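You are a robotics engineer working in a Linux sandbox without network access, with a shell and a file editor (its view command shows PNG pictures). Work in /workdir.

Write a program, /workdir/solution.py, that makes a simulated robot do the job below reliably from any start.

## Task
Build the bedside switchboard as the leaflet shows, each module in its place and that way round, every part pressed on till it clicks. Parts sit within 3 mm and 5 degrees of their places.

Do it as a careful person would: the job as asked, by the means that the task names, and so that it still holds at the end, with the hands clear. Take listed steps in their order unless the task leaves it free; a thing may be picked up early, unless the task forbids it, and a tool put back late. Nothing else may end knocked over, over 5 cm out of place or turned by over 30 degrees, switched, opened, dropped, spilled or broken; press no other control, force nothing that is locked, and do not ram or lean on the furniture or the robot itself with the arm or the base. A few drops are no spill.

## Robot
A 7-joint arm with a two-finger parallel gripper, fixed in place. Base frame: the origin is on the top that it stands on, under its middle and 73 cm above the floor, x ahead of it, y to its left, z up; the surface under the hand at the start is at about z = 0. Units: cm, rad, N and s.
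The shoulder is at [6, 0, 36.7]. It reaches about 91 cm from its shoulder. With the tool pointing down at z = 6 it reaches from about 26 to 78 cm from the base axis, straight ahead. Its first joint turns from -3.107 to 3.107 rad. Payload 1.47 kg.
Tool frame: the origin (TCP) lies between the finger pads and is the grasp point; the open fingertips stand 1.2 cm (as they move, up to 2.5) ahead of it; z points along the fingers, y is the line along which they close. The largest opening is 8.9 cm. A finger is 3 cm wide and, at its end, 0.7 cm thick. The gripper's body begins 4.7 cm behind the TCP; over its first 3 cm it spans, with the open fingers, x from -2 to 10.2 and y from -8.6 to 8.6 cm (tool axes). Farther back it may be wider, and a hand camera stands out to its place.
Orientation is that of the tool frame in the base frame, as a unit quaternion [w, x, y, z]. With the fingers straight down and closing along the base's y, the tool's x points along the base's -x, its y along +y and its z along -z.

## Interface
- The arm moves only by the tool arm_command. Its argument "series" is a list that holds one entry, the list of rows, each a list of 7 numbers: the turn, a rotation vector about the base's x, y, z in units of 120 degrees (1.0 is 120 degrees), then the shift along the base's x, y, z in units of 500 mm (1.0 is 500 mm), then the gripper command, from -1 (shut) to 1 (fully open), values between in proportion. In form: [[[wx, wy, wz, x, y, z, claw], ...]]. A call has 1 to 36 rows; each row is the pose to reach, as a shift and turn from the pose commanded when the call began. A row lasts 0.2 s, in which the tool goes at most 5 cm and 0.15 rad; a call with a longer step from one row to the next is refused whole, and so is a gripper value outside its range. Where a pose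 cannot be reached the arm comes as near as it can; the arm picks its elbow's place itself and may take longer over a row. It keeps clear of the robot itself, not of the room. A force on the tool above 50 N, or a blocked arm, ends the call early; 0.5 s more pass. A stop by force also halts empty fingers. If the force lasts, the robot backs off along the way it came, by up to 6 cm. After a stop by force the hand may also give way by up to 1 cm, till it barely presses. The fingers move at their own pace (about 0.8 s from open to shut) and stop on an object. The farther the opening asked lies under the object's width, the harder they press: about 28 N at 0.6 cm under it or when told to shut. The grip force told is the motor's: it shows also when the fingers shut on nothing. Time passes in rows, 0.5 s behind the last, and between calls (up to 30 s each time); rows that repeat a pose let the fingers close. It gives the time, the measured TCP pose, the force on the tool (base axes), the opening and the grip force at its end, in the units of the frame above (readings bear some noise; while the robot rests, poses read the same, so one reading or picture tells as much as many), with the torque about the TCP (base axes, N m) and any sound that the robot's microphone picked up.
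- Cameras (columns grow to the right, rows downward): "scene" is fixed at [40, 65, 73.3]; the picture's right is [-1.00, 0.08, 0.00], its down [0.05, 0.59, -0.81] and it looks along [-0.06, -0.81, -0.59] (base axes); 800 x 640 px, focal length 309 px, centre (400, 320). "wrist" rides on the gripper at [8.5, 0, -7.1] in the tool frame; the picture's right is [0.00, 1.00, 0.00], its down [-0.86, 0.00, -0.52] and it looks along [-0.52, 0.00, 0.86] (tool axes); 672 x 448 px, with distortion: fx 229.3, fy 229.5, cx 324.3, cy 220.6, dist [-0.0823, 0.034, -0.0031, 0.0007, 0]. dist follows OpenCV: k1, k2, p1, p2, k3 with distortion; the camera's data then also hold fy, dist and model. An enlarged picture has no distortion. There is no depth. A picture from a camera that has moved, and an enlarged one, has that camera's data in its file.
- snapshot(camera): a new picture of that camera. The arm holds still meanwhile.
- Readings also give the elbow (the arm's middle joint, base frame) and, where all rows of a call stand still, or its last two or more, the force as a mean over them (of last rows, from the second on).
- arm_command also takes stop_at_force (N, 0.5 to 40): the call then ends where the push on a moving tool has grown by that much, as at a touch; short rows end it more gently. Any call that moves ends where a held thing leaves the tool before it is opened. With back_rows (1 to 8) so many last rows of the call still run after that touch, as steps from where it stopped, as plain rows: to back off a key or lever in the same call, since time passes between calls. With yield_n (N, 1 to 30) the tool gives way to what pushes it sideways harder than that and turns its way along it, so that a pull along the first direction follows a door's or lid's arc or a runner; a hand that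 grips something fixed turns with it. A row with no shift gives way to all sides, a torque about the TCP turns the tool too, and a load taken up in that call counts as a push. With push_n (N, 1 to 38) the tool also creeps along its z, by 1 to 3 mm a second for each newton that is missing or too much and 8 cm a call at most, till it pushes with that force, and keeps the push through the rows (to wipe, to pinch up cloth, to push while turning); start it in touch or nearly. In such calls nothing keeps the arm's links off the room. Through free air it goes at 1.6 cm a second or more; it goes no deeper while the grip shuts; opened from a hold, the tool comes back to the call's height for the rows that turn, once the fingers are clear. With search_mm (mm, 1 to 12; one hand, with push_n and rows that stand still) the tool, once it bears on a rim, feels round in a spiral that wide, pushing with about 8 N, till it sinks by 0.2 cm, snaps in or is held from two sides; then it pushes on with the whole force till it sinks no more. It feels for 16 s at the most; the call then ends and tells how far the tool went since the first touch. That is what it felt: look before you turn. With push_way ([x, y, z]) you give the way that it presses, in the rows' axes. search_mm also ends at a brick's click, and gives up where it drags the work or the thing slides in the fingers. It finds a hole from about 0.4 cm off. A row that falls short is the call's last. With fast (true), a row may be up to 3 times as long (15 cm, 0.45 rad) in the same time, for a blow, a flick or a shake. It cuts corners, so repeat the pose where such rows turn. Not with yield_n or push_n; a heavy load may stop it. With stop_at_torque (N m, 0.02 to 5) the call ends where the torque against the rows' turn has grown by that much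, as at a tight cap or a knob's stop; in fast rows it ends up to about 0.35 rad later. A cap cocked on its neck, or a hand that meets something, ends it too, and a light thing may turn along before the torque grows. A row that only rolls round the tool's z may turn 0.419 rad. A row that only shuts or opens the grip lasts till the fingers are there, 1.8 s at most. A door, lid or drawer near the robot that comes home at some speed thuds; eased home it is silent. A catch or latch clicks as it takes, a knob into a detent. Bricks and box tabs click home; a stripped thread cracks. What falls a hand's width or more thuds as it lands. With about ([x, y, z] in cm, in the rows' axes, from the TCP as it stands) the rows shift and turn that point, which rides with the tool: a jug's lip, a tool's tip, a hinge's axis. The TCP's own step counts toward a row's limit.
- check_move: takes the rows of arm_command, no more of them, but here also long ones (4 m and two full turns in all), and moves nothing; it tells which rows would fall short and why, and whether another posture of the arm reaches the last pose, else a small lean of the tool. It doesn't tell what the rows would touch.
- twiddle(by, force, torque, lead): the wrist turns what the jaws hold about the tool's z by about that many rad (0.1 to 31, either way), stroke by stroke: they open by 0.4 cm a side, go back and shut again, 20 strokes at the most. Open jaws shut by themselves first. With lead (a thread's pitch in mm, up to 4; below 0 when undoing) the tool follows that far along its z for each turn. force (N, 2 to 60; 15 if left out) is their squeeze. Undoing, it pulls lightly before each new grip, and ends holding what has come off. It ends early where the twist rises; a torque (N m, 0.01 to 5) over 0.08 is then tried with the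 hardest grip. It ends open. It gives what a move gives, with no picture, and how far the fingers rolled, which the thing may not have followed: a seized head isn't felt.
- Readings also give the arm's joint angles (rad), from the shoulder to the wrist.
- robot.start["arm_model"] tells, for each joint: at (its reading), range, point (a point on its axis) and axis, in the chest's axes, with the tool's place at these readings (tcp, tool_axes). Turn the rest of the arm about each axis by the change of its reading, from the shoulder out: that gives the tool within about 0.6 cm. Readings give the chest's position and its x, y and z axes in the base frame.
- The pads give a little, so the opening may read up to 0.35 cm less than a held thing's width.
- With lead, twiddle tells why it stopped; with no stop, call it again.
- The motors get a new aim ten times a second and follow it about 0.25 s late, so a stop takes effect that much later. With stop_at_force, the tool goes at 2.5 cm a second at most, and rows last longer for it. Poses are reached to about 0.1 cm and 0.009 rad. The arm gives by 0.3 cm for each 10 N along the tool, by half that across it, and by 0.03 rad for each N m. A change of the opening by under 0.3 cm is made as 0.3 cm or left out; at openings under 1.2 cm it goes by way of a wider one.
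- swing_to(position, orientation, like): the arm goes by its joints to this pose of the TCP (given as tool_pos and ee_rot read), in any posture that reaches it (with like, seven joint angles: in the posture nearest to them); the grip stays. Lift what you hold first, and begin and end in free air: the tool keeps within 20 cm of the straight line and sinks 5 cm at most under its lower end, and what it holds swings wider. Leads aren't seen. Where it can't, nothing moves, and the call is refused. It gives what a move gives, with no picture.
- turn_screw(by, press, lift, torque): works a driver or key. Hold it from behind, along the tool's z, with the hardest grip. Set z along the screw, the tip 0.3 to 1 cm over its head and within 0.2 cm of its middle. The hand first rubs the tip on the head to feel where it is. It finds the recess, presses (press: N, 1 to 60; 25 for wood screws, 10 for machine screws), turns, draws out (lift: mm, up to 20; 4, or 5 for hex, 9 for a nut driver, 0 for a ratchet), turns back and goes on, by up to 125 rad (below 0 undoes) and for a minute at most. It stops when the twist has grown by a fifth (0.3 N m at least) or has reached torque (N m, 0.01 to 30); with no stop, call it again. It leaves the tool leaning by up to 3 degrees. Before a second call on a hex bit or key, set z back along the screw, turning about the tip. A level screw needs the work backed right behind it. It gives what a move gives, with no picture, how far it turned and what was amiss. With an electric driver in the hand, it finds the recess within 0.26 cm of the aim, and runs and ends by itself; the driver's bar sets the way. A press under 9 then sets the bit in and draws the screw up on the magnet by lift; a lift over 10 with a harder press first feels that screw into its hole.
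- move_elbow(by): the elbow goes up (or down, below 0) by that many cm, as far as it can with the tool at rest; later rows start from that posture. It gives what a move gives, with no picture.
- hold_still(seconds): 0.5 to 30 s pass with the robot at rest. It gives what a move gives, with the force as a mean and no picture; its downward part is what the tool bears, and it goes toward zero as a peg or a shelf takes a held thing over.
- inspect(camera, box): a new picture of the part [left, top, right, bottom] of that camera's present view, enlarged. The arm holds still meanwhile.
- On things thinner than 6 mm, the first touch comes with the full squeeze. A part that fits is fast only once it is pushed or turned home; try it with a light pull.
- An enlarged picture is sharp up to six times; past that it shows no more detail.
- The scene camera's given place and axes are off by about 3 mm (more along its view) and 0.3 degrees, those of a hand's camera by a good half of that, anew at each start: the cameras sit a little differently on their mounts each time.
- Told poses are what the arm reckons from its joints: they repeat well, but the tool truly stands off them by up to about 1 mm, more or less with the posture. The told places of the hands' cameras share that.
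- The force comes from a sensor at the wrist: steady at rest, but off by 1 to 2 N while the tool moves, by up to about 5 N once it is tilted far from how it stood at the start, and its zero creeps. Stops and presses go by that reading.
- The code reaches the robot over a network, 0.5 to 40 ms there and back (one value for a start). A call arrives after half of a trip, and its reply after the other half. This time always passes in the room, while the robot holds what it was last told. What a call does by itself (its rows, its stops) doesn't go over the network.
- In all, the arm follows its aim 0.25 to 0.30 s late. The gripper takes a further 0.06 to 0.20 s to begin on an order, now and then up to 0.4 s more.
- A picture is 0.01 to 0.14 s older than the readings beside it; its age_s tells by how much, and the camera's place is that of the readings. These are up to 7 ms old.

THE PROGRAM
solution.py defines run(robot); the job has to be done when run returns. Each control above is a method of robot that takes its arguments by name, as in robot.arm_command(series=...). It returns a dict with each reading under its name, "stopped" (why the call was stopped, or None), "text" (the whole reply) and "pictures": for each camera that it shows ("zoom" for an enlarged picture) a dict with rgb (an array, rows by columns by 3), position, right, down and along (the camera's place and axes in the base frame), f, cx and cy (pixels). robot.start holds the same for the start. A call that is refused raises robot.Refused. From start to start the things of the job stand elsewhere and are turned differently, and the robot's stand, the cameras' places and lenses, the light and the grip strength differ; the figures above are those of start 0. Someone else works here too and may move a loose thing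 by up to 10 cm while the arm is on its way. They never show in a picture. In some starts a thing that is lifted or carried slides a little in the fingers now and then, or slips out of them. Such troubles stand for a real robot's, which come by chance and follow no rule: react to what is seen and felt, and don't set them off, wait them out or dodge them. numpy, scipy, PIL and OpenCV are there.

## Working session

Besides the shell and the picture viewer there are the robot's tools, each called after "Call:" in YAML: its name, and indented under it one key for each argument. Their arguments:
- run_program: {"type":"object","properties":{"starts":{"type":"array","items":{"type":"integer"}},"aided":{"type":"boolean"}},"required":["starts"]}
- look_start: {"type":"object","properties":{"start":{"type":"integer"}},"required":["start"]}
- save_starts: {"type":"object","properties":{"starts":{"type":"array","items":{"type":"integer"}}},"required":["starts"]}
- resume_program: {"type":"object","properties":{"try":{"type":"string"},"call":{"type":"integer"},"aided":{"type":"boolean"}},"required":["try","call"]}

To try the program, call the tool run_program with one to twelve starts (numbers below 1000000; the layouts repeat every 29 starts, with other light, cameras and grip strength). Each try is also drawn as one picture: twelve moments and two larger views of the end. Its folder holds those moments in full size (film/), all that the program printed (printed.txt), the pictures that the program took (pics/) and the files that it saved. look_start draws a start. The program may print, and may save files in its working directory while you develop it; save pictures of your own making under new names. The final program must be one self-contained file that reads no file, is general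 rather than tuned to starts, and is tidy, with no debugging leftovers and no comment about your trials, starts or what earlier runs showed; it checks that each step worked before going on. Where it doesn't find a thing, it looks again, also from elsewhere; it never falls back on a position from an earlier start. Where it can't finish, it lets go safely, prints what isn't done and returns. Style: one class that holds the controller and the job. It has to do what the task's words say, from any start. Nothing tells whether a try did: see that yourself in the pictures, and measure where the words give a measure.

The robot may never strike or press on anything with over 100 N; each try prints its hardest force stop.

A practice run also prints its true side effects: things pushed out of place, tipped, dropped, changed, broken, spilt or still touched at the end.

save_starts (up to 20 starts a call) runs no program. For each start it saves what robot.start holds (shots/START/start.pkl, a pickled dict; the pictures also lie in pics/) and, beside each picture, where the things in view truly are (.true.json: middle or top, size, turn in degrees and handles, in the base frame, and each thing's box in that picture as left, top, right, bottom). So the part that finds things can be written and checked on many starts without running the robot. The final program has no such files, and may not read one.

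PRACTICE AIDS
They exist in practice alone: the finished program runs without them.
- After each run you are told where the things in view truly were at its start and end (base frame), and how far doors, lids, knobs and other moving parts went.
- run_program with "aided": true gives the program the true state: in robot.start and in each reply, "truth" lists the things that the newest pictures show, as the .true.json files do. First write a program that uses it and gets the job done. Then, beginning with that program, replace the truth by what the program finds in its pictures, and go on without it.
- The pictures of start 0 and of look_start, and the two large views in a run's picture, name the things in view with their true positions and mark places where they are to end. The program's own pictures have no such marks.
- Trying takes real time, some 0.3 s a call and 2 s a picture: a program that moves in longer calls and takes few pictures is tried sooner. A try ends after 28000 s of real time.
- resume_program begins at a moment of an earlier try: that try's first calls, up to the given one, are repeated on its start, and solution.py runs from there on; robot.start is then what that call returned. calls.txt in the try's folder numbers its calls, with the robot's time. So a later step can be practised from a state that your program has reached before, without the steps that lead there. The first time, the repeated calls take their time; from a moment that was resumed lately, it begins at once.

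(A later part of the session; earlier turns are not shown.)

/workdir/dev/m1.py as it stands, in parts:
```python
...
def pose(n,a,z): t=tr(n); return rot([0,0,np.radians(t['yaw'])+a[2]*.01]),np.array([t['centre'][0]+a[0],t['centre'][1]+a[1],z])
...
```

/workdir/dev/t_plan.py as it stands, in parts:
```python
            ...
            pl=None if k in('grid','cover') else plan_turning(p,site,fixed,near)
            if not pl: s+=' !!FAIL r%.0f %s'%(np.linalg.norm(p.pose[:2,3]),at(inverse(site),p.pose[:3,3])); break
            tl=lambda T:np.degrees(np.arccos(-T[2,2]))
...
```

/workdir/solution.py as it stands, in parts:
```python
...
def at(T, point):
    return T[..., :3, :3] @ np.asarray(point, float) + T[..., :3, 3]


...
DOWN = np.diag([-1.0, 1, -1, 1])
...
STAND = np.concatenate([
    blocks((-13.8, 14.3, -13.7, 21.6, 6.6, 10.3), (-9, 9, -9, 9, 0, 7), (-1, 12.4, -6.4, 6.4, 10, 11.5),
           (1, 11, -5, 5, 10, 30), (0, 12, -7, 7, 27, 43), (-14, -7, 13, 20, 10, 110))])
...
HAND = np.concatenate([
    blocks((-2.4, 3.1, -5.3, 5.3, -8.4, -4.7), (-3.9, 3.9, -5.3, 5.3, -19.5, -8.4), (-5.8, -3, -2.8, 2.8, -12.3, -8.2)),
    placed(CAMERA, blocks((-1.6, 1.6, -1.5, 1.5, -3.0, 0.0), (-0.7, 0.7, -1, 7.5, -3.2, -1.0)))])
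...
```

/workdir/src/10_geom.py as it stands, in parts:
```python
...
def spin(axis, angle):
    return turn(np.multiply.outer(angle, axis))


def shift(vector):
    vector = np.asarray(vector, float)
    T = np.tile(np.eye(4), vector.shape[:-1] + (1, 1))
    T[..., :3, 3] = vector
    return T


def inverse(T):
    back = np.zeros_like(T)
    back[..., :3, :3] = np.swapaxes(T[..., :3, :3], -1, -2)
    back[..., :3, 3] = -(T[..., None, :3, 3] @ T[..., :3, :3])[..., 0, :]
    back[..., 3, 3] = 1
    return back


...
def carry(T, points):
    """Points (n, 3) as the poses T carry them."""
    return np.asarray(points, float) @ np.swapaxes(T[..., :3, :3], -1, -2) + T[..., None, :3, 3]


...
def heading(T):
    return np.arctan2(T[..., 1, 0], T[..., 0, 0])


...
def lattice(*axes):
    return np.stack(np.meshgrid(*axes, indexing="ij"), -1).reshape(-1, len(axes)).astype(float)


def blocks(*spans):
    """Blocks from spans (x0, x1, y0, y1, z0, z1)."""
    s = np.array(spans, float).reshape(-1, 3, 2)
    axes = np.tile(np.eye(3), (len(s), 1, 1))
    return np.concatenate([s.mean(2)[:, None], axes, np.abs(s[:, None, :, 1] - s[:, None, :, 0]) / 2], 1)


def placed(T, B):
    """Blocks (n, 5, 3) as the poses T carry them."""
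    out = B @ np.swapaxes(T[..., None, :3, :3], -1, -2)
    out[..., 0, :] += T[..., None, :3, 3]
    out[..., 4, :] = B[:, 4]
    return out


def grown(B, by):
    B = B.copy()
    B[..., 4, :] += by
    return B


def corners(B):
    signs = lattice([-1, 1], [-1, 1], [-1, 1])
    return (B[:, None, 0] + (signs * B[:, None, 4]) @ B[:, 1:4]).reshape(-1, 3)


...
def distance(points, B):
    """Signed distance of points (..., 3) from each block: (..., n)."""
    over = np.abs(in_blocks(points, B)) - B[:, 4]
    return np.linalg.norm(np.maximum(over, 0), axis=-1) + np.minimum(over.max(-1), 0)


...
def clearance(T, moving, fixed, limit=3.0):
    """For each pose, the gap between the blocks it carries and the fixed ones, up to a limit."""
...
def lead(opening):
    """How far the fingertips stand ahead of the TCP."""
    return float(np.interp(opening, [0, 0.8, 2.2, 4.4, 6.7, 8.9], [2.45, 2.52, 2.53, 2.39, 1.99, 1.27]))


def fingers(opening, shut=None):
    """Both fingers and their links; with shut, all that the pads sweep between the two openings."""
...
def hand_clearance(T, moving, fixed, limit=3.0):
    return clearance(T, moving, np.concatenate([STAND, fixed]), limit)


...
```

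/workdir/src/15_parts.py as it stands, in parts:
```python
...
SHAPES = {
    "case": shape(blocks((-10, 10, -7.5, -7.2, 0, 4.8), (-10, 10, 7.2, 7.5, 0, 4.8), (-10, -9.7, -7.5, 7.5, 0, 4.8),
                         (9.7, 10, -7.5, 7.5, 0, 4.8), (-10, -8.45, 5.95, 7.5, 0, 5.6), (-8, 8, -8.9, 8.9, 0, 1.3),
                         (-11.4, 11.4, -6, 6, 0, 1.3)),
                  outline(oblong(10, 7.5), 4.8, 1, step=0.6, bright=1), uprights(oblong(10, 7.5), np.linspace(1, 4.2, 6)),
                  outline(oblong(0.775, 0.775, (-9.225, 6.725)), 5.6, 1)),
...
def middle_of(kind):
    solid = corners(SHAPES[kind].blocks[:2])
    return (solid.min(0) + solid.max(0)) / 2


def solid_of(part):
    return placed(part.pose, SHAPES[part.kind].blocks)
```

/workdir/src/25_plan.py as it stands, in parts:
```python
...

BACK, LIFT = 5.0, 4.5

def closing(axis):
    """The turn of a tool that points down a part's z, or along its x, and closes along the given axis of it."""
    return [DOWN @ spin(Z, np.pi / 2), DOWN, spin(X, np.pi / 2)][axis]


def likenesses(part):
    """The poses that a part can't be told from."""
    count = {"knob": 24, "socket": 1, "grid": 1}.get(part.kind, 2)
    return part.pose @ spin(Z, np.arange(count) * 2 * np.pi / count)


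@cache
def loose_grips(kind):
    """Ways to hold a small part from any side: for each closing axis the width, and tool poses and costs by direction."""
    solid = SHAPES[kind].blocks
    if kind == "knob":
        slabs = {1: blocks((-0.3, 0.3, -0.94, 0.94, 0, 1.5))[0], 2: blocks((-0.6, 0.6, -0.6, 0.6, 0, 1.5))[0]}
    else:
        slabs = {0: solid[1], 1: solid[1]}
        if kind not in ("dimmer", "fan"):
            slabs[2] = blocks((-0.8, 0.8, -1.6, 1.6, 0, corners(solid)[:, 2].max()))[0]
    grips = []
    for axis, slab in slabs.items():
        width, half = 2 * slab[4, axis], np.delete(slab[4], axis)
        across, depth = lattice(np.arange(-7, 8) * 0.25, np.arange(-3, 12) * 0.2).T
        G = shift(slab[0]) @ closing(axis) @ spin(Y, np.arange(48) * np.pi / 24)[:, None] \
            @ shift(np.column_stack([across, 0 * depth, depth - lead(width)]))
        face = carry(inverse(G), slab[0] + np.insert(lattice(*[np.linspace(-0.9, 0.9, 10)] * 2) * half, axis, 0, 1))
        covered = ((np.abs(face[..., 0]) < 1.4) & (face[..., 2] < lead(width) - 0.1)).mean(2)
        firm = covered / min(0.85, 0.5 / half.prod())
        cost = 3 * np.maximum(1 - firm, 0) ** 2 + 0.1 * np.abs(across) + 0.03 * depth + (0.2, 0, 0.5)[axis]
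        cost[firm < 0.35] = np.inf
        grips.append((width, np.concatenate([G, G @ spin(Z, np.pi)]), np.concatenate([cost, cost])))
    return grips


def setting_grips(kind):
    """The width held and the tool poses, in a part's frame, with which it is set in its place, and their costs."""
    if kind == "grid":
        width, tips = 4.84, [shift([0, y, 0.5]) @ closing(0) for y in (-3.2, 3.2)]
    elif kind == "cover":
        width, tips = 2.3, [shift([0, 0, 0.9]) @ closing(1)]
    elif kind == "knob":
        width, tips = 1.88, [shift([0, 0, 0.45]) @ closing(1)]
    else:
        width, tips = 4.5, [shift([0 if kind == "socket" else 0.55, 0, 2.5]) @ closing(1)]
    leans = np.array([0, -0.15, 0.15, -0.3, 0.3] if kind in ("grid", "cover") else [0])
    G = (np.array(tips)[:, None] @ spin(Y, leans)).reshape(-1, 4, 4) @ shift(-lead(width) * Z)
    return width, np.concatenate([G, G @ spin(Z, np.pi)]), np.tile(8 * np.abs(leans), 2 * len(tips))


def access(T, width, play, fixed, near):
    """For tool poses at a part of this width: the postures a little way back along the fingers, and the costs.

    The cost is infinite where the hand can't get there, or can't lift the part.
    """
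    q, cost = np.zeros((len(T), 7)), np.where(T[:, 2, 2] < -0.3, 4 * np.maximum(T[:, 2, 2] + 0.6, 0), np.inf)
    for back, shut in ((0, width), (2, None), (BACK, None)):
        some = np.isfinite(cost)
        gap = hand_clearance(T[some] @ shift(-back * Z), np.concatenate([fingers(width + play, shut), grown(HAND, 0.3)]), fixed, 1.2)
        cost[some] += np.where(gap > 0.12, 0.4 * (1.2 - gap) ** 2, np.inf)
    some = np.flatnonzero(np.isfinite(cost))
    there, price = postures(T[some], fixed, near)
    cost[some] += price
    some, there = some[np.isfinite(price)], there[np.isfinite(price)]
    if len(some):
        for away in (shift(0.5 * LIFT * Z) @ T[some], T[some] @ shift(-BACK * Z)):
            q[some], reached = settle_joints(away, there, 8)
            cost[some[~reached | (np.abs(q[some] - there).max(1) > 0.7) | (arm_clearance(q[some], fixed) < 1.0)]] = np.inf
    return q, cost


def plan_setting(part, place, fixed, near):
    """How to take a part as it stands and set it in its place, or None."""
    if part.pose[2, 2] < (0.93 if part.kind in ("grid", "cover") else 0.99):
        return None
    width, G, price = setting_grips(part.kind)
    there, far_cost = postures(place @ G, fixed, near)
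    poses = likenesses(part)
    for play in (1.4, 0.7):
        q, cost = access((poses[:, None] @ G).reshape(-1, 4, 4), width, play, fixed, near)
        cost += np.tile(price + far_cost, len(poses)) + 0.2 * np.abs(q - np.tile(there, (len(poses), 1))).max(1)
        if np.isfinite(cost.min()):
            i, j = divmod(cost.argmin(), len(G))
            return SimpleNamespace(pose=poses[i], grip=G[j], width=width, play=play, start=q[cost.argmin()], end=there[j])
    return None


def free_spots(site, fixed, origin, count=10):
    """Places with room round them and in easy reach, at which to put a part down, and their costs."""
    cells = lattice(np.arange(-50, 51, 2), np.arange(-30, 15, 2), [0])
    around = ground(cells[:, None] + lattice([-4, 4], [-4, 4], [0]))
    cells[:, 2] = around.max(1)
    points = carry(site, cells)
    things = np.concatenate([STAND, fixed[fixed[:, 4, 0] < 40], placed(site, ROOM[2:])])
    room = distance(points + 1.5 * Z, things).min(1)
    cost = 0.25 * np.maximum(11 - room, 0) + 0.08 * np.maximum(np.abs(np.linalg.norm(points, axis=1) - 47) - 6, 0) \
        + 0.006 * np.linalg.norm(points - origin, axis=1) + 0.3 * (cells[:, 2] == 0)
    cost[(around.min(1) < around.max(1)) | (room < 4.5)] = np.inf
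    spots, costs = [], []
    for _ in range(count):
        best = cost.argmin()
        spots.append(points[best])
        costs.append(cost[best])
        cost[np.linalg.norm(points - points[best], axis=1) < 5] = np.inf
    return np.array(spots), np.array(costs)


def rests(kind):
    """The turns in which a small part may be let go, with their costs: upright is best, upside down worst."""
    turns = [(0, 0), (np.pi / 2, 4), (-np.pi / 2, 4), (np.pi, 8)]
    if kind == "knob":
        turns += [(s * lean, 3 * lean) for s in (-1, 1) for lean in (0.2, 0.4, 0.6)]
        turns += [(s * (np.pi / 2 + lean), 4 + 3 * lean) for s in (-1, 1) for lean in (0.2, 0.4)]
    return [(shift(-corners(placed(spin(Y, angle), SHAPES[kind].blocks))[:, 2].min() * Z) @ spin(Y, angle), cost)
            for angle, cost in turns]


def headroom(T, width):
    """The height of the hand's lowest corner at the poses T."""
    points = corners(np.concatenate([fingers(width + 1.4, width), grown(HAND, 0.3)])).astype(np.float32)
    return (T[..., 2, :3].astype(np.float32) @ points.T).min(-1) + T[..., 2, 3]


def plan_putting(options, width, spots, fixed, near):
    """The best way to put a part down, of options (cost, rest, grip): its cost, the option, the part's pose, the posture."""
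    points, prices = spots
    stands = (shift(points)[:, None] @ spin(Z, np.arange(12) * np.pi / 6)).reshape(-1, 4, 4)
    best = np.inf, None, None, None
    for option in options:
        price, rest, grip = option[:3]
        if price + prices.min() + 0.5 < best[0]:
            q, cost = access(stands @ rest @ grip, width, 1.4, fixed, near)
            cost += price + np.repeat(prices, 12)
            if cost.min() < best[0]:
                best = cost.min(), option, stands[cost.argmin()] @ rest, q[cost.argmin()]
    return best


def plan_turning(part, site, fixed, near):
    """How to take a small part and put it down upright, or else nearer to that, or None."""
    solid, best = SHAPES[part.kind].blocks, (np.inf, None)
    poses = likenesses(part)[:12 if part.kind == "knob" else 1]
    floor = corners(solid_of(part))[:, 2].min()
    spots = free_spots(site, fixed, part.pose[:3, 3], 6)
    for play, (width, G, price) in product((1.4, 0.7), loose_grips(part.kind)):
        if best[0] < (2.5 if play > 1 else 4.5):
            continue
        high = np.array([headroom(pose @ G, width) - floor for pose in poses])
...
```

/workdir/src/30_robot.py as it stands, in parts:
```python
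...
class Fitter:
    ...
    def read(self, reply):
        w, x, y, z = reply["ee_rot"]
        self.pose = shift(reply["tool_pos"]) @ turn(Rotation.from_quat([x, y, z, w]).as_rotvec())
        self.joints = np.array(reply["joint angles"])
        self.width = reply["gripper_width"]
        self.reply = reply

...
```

View /tmp/a.jpg

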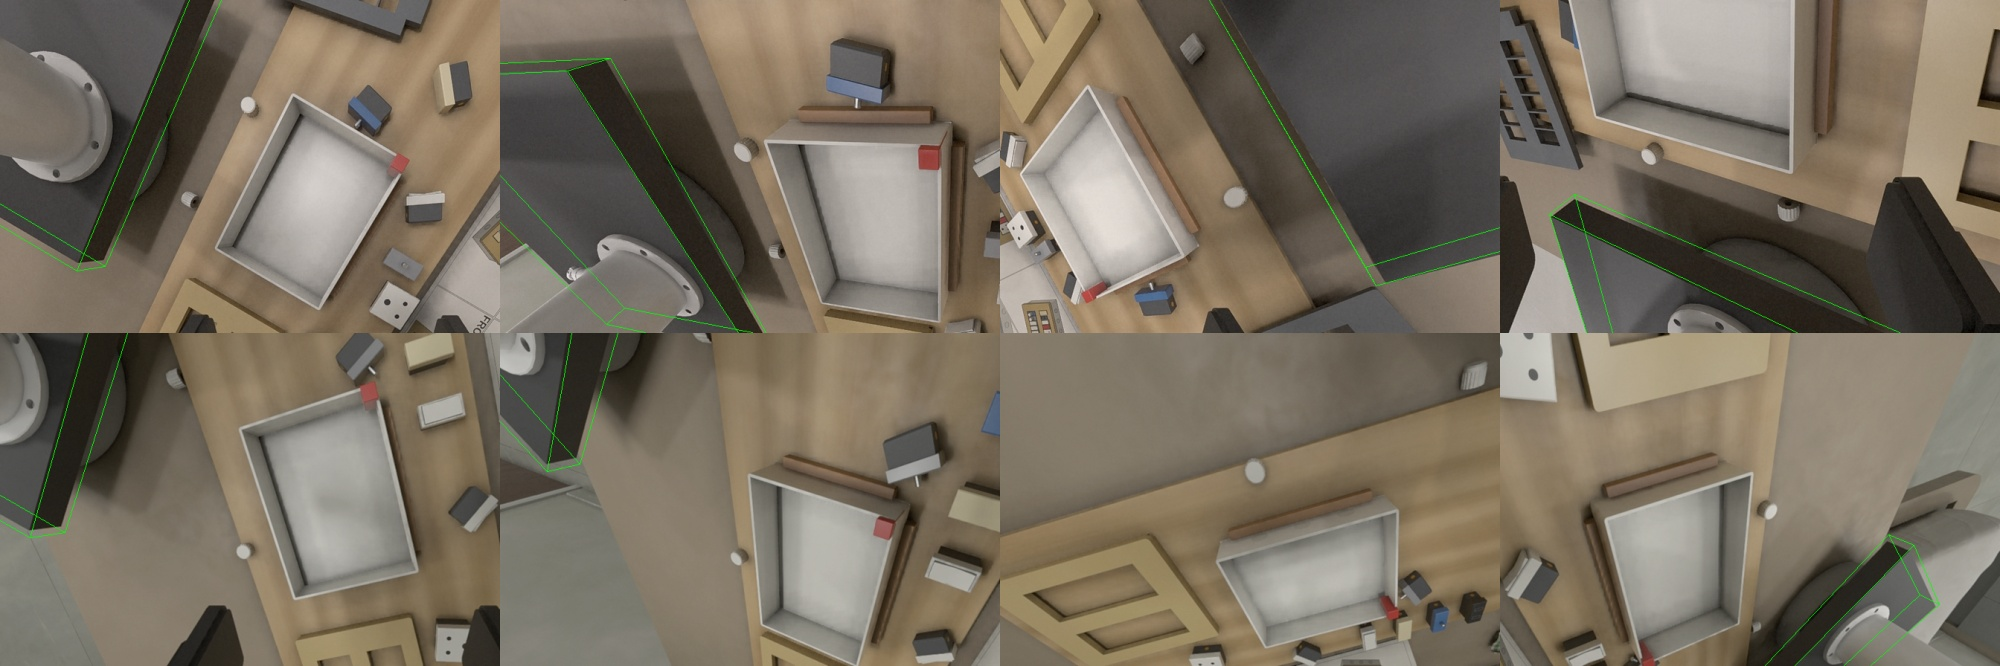

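```bash
cd /workdir; python3 - <<'E'
s=open('/workdir/src/15_parts.py').read()
s=s.replace("(-8, 8, -8.9, 8.9, 0, 1.3)","(-8, 8, 0, 8.9, 0, 1.3)")
open('/workdir/src/15_parts.py','w').write(s)
s=open('/workdir/src/25_plan.py').read()
a=s.index('@cache\ndef loose_grips'); b=s.index('def setting_grips')
s=s[:a]+'''@cache
def loose_grips(kind):
    """Ways to hold a small part from any side: for each pair of faces the width, and tool poses and costs by direction."""
    solid = SHAPES[kind].blocks
    if kind == "knob":
        slabs = [(1, blocks((-0.3, 0.3, -0.94, 0.94, 0, 1.5))[0], 0), (2, blocks((-0.6, 0.6, -0.6, 0.6, 0, 1.5))[0], 0.5)]
    else:
        top = 3.3 if kind in ("dimmer", "fan") else corners(solid)[:, 2].max()
        slabs = [(1, solid[1], 0), (1, solid[0], 0.6), (0, solid[1], 0.2), (2, blocks((-0.8, 0.8, -1.8, 1.8, 0, top))[0], 0.8)]
    across, depth = lattice(np.arange(-8, 9) * 0.25, np.arange(-5, 12) * 0.2).T
    grips = []
    for axis, slab, price in slabs:
        width = 2 * slab[4, axis]
        G = shift(slab[0]) @ closing(axis) @ spin(Y, np.arange(48) * np.pi / 24)[:, None] \\
            @ shift(np.column_stack([across, 0 * depth, depth - lead(width)]))

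        def covered(block, margin):
            spots = np.insert(lattice(*[np.linspace(-0.92, 0.92, 11)] * 2), axis, 0, 1) * block[4] + block[0]
            spots = carry(inverse(G).astype(np.float32), spots)
            return ((np.abs(spots[..., 0]) < 1.5 + margin) & (spots[..., 2] < lead(width) + margin)).mean(2)

        firm = covered(slab, -0.1) / min(0.85, 0.5 / np.delete(slab[4], axis).prod())
        cost = np.where(firm > 0.35, 3 * np.maximum(1 - firm, 0) ** 2 + 0.1 * np.abs(across) + 0.03 * depth + price, np.inf)
        for block in solid[solid[:, 0, axis] + solid[:, 4, axis] > slab[0, axis] + slab[4, axis] + 0.05]:
            cost[covered(block, 0.25) > 0] = np.inf
        grips.append((width, np.concatenate([G, G @ spin(Z, np.pi)]), np.concatenate([cost, cost])))
    return grips


'''+s[b:]
s=s.replace('''    for back, shut in ((0, width), (2, None), (BACK, None)):
        some = np.isfinite(cost)
        gap = hand_clearance(T[some] @ shift(-back * Z), np.concatenate([fingers(width + play, shut), grown(HAND, 0.3)]), fixed, 1.2)
        cost[some] += np.where(gap > 0.12, 0.4 * (1.2 - gap) ** 2, np.inf)
''','''    for back, shut in ((0, width), (2, None), (BACK, None)):
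        some = np.flatnonzero(np.isfinite(cost))
        moving = np.concatenate([fingers(width + play, shut), grown(HAND, 0.3 * (play > 1))])
        for batch in np.array_split(some, len(some) // 1000 + 1):
            gap = hand_clearance(T[batch] @ shift(-back * Z), moving, fixed, 1.2)
            cost[batch] += np.where(gap > 0.1, 0.4 * (1.2 - gap) ** 2, np.inf)
''')
s=s.replace("for play in (1.4, 0.7):","for play in (1.4, 0.8):")
a=s.index('def rests(')
s=s[:a]+'''def rests(kind):
    """The turns about its y in which a small part may be let go, with their costs: upright is best, upside down worst."""
    turns = [(0, 0), (np.pi / 2, 4), (-np.pi / 2, 4), (np.pi, 8)]
    if kind == "knob":
        turns += [(s * lean, 3 * lean) for s in (-1, 1) for lean in (0.2, 0.4, 0.6)]
        turns += [(s * (np.pi / 2 + lean), 4 + 3 * lean) for s in (-1, 1) for lean in (0.2, 0.4)]
    return [(shift(-corners(placed(spin(Y, angle), SHAPES[kind].blocks))[:, 2].min() * Z) @ spin(Y, angle), cost)
            for angle, cost in turns]


def headroom(T, width):
    """The height of the hand's lowest corner at the poses T."""
    points = corners(np.concatenate([fingers(width + 1.4, width), grown(HAND, 0.3)])).astype(np.float32)
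    return (T[..., 2, :3].astype(np.float32) @ points.T).min(-1) + T[..., 2, 3]


def ways_to_take(part, play, tries, fixed, near):
    """Grips in which the hand can take a small part, each with a turn in which it can put it down, the best first."""
    poses, ways = likenesses(part)[:12 if part.kind == "knob" else 1], []
    floor = corners(solid_of(part))[:, 2].min()
    for width, G, price in loose_grips(part.kind):
        high = np.array([headroom(pose @ G, width) - floor for pose in poses])
        costs, chosen = [], np.zeros(high.shape, bool)
        for rest, rest_price in rests(part.kind):
            low = np.minimum(high, headroom(rest @ G, width))
            costs.append(np.where(low > 0.16, rest_price + price + 2 * np.maximum(0.35 - low, 0), np.inf))
            np.put_along_axis(chosen, np.argsort(costs[-1], 2)[..., :4 * tries:4], True, 2)
        i, j, k = np.nonzero(chosen & np.isfinite(costs).any(0))
        q, effort = access(poses[i] @ G[j, k], width, play, fixed, near)
        for (rest, _), cost in zip(rests(part.kind), costs):
            cost = cost[i, j, k] + effort + 1.4 - play
            order = np.argsort(cost)
            for n in order[np.sort(np.unique(j[order], return_index=True)[1])[:4]]:
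                if np.isfinite(cost[n]):
                    ways.append(SimpleNamespace(cost=cost[n], pose=poses[i[n]], grip=G[j[n], k[n]], width=width, play=play,
                                                start=q[n], rest=rest))
    return sorted(ways, key=lambda way: way.cost)


def plan_putting(ways, site, fixed, origin, near):
    """The best of the ways, with a place to put the part from which it can be taken again, or None."""
    points, prices = free_spots(site, fixed, origin)
    stands = (shift(points)[:, None] @ spin(Z, np.arange(12) * np.pi / 6)).reshape(-1, 4, 4)
    again = {lean: np.min([access(stands @ shift(3.2 * Z) @ spin(Y, 0.7 * lean) @ DOWN @ spin(Z, flip), 4.5, 1.4, fixed, near)[1]
                           for flip in (0, np.pi)], 0) for lean in (-1, 0, 1)}
    best = np.inf, None
    for way in ways[:40]:
        if way.cost + prices.min() + 1.5 < best[0]:
            q, cost = access(stands @ way.rest @ way.grip, way.width, 1.4, fixed, way.start)
            lean = 0 if way.rest[2, 2] > 0.7 else np.sign(way.rest[0, 2])
            cost += way.cost + np.repeat(prices, 12) + 0.6 * again[lean]
            if cost.min() < best[0]:
                best, way.goal, way.end = (cost.min(), way), stands[cost.argmin()] @ way.rest, q[cost.argmin()]
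    return best[1]


def plan_turning(part, site, fixed, near):
    """How to take a small part and put it down upright, or else nearer to that, or None."""
    for play, tries in ((1.4, 2), (0.8, 5), (0.8, 30)):
        plan = plan_putting(ways_to_take(part, play, tries, fixed, near), site, fixed, part.pose[:3, 3], near)
        if plan:
            return plan
    return None


def plan_raking(part, site, fixed, near):
    """How to draw a part that can't be gripped into the open with the shut fingers, or None."""
    solid, middle = solid_of(part), at(part.pose, middle_of(part.kind))
    tall = np.concatenate([STAND, fixed[fixed[:, 0, 2] + fixed[:, 4, 2] > 2]])
    about, lean, roll, height = lattice(np.arange(16) * np.pi / 8, [0, 0.3, 0.6, 0.8, 1.0], np.arange(12) * np.pi / 6, [0.3, 0.8]).T
    facing = spin(Z, about) @ spin(Y, lean) @ DOWN @ spin(Z, roll - about)
    rise = corners(solid)[:, 2].min() + height - headroom(facing, 0)
    best = 0, None
    for angle in heading(site) + np.arange(16) * np.pi / 8:
        way = spin(Z, angle)[:3, 0]
        path = shift(np.linspace(0.5, 1, 3)[:, None] * RAKE * way + 0.4 * Z)
        gain = min(distance(middle + RAKE * way, tall).min(), 12) - distance(middle, tall).min() + 1 \\
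            + 0.3 * (abs(np.linalg.norm(middle) - 47) - abs(np.linalg.norm(middle + RAKE * way) - 47))
        if gain > best[0] and hand_clearance(path, solid, fixed).min() > 0:
            T = shift(middle * [1, 1, 0] + rise[:, None] * Z - lead(0) * facing[:, :3, 2] * [1, 1, 0]) @ facing
            behind = np.arange(1.5, 6, 0.25)[:, None] * way
            clear = [clearance(shift(-step) @ T, fingers(0)[[0, 1, 5, 6]], solid, 1) > 0.3 for step in behind]
            T = shift(-behind[np.argmax(clear, 0)]) @ T
            q, cost = access(T, 0, 0, np.concatenate([fixed, solid]), near)
            for share in (0.5, 1):
                some = np.isfinite(cost)
                cost[some] += access(shift(share * RAKE * way) @ T[some], 0, 0, fixed, near)[1]
            if np.isfinite(cost.min()):
                best = gain, SimpleNamespace(begin=T[cost.argmin()], start=q[cost.argmin()], way=RAKE * way)
    return best[1]
'''
s=s.replace("BACK, LIFT = 5.0, 4.5","BACK, LIFT, RAKE = 5.0, 4.5, 7.0").replace("origin, count=10","origin, count=7")
open('/workdir/src/25_plan.py','w').write(s)
s=open('/workdir/dev/t_plan.py').read()
s=s.replace("            if not pl: s+=' !!FAIL","""            if not pl and k not in('grid','cover'):
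                r=plan_raking(p,site,fixed,near)
                if r: s+=' RAKE%s tilt %.0f'%(r.way@site[:3,:3],np.degrees(np.arccos(-r.begin[2,2]))); p.pose=shift(r.way*.9)@p.pose; continue
            if not pl: s+=' !!FAIL""")
open('/workdir/dev/t_plan.py','w').write(s)
E
cd dev; timeout 550 python3 t_plan.py | sed 's/ | [a-z]*0 S//g; s/w4.5 //g'
```

```text
0 8s gri0 S | ind87 [3/0>90 c4.7] [37/53>0 c1.0] S | swi91 [w3.5 31/53>90 c5.8] [38/52>0 c1.0] S | swi87 [35/52>0 c1.6] S | swi87 [w3.5 3/0>90 c5.1] [37/53>0 c1.2] S | dim87 [35/53>0 c0.9] S | fan87 [3/0>90 c5.1] [37/53>0 c1.1] S | red100 [21/8>90 c5.2] [37/53>0 c1.0] S | swi87 [3/0>90 c4.7] [37/53>0 c1.0] S | cha87 [35/52>0 c2.1] S
3 12s gri0 S | ind82 [39/60>0 c2.5] S | swi87 [w4.0 10/8>90 c5.3] [37/52>0 c1.3] S | swi87 [42/45>0 c3.4] S | swi87 [10/8>90 c4.7] [30/60>0 c1.0] S | fan87 [w4.0 10/8>90 c5.3] [45/45>0 c1.5] S | red87 [35/52>0 c2.3] S | cha87 [20/68>0 c1.2] S | bla87 [35/52>0 c3.3] S | kno90 !!FAIL r18 [  7.19 -15.08   0.9 ]
4 9s gri0 S | ind85 [w3.5 8/30>90 c5.4] [30/60>0 c0.9] S | swi87 [27/60>0 c1.1] S | swi87 [w3.5 15/15>90 c5.3] [37/53>0 c1.1] S | swi180 [w4.0 45/45>90 c7.6] [30/60>0 c1.7] S | dim87 [35/53>0 c3.3] S | fan87 [35/52>0 c1.4] S | red87 [42/45>0 c1.7] S | cha87 [3/0>90 c4.7] [30/60>0 c0.9] S | bla87 [35/53>0 c0.8] S
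5 11s gri0 S | ind87 [18/15>90 c5.4] [37/52>0 c1.2] S | swi87 [w3.5 3/0>90 c5.5] [37/53>0 c1.3] S | swi87 [35/52>0 c1.4] S | swi87 [27/60>0 c1.9] S | dim87 [20/68>0 c1.3] S | fan87 [35/52>0 c1.1] S | red87 [42/45>0 c2.6] S | cha87 [3/0>90 c4.6] [37/53>0 c1.1] S | bla87 [3/0>90 c4.8] [37/53>0 c1.0] S | kno90 [w1.9 8/48>34 c3.5] S
7 11s gri0 S | ind87 [42/45>0 c1.5] S | swi96 [47/52>0 c1.8] S | swi87 [42/45>0 c2.4] S | swi100 [w3.5 12/15>90 c5.4] [45/45>0 c0.9] S | dim87 [w4.0 10/8>90 c5.3] [30/60>0 c1.0] S | fan87 [18/15>90 c4.6] [45/45>0 c1.2] S | red87 [27/60>0 c1.4] S | swi87 [3/0>90 c4.5] [30/60>0 c1.0] S | cha95 [w3.3 40/60>90 c8.4 tight] [37/52>0 c0.9] S | bla87 [20/68>0 c1.1] S
8 8s gri0 S | ind87 [42/45>0 c2.8] S | swi87 [w4.0 35/37>90 c5.9] [30/60>0 c0.9] S | swi87 [w3.5 15/15>90 c5.4] [45/45>0 c1.1] S | swi138 [w4.0 25/23>90 c5.6] [45/45>0 c1.3] S | dim87 [42/45>0 c3.0] S | fan87 [10/8>90 c5.3] [45/45>0 c1.4] S | red87 [20/68>0 c1.4] S
9 15s gri0 S | ind102 [w3.5 13/30>90 c5.4] [45/45>0 c1.2] S | swi72 [33/45>0 c1.1] S | swi87 [5/8>90 c4.9] [37/53>0 c1.1] S | swi87 [w4.0 5/8>90 c5.1] [45/45>0 c1.2] S | dim87 [w4.0 12/15>90 c5.2] [37/53>0 c1.3] S | red180 [w4.0 45/45>90 c6.4] [45/45>0 c1.6] S | kno90 RAKE[7. 0. 0.] tilt 57 [w1.9 23/23>90 c6.1] [w1.9 8/48>34 c2.7] S
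10 12s gri0 S | ind87 [w3.5 15/15>90 c5.4] [37/53>0 c1.0] S | swi87 [w3.5 15/15>90 c5.5] [38/52>0 c1.0] S | swi87 [3/0>90 c4.5] [30/60>0 c0.9] S | swi87 [35/53>0 c1.0] S | dim87 [3/0>90 c4.7] [37/53>0 c1.0] S | fan87 [27/60>0 c1.3] S | red127 [8/45>90 c5.0] [45/45>0 c1.9] S | swi87 [35/52>0 c1.5] S | cha113 [w4.0 39/60>90 c5.9] [30/60>0 c1.1] S | bla87 [3/0>90 c4.6] [30/60>0 c0.9] S
12 15s gri0 S | ind87 [3/0>90 c4.7] [38/52>0 c1.0] S | swi87 [w3.5 15/15>90 c5.5] [37/53>0 c1.0] S | swi102 [w3.5 14/30>90 c5.4] [45/45>0 c1.0] S | swi87 [10/8>90 c4.6] [30/60>0 c1.1] S | dim87 [w4.0 3/0>90 c5.0] [37/52>0 c1.1] S | fan87 [20/68>0 c1.6] S | red111 [21/8>90 c5.1] [37/53>0 c1.0] S | cha0 [45/45>0 c2.5] S | bla87 [3/0>90 c4.6] [37/52>0 c1.1] S | kno180 [w1.9 45/22>113 c7.1] [w1.9 45/11>34 c3.1] S
13 15s gri0 S | ind87 [w3.5 8/8>90 c5.3] [45/45>0 c1.2] S | swi87 [w4.0 3/0>90 c5.2] [45/45>0 c1.5] S | swi69 [41/60>90 c8.2 tight] [37/52>0 c1.4] S | swi87 [42/45>0 c2.0] S | dim87 [20/68>0 c1.3] S | fan87 [20/68>0 c1.8 tight] S | red67 [w3.5 23/22>90 c5.4] [38/52>0 c1.1] S | bla87 [w4.0 5/8>90 c6.1] [30/60>0 c0.7] S | kno5 [w1.9 13/15>0 c4.4 tight] S
16 14s gri0 S | ind87 [3/0>90 c4.7] [30/60>0 c0.9] S | swi87 [w3.5 3/0>90 c5.7] [45/45>0 c1.1] S | swi87 [3/0>90 c4.7] [30/60>0 c0.9] S | swi105 [w3.5 22/38>90 c6.0] [37/53>0 c1.0] S | dim87 [10/8>90 c5.1] [30/60>0 c0.9] S | fan87 [10/8>90 c4.8] [45/45>0 c1.1] S | red87 [35/52>0 c1.5] S | cha83 [51/38>0 c2.4] S | kno180 [w1.9 15/52>113 c6.8] [w1.9 8/60>23 c2.7] S | kno90 [w1.9 45/11>34 c3.2] S
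19 13s gri0 S | ind87 [3/0>90 c4.7] [38/52>0 c1.0] S | swi87 [w4.0 12/15>90 c5.4] [37/53>0 c1.0] S | swi87 [35/52>0 c1.1] S | swi87 [w4.0 5/8>90 c5.6] [30/60>0 c1.2] S | dim87 [5/8>90 c5.4] [37/52>0 c1.2] S | fan87 [3/0>90 c4.9] [37/53>0 c1.1] S | red136 [1/45>90 c4.8] [30/60>0 c1.2] S | cha90 [w3.3 0/30>90 c5.6] [37/53>0 c1.0] S | bla87 [35/52>0 c1.3] S | kno0 [w1.9 45/45>0 c1.4] S
```

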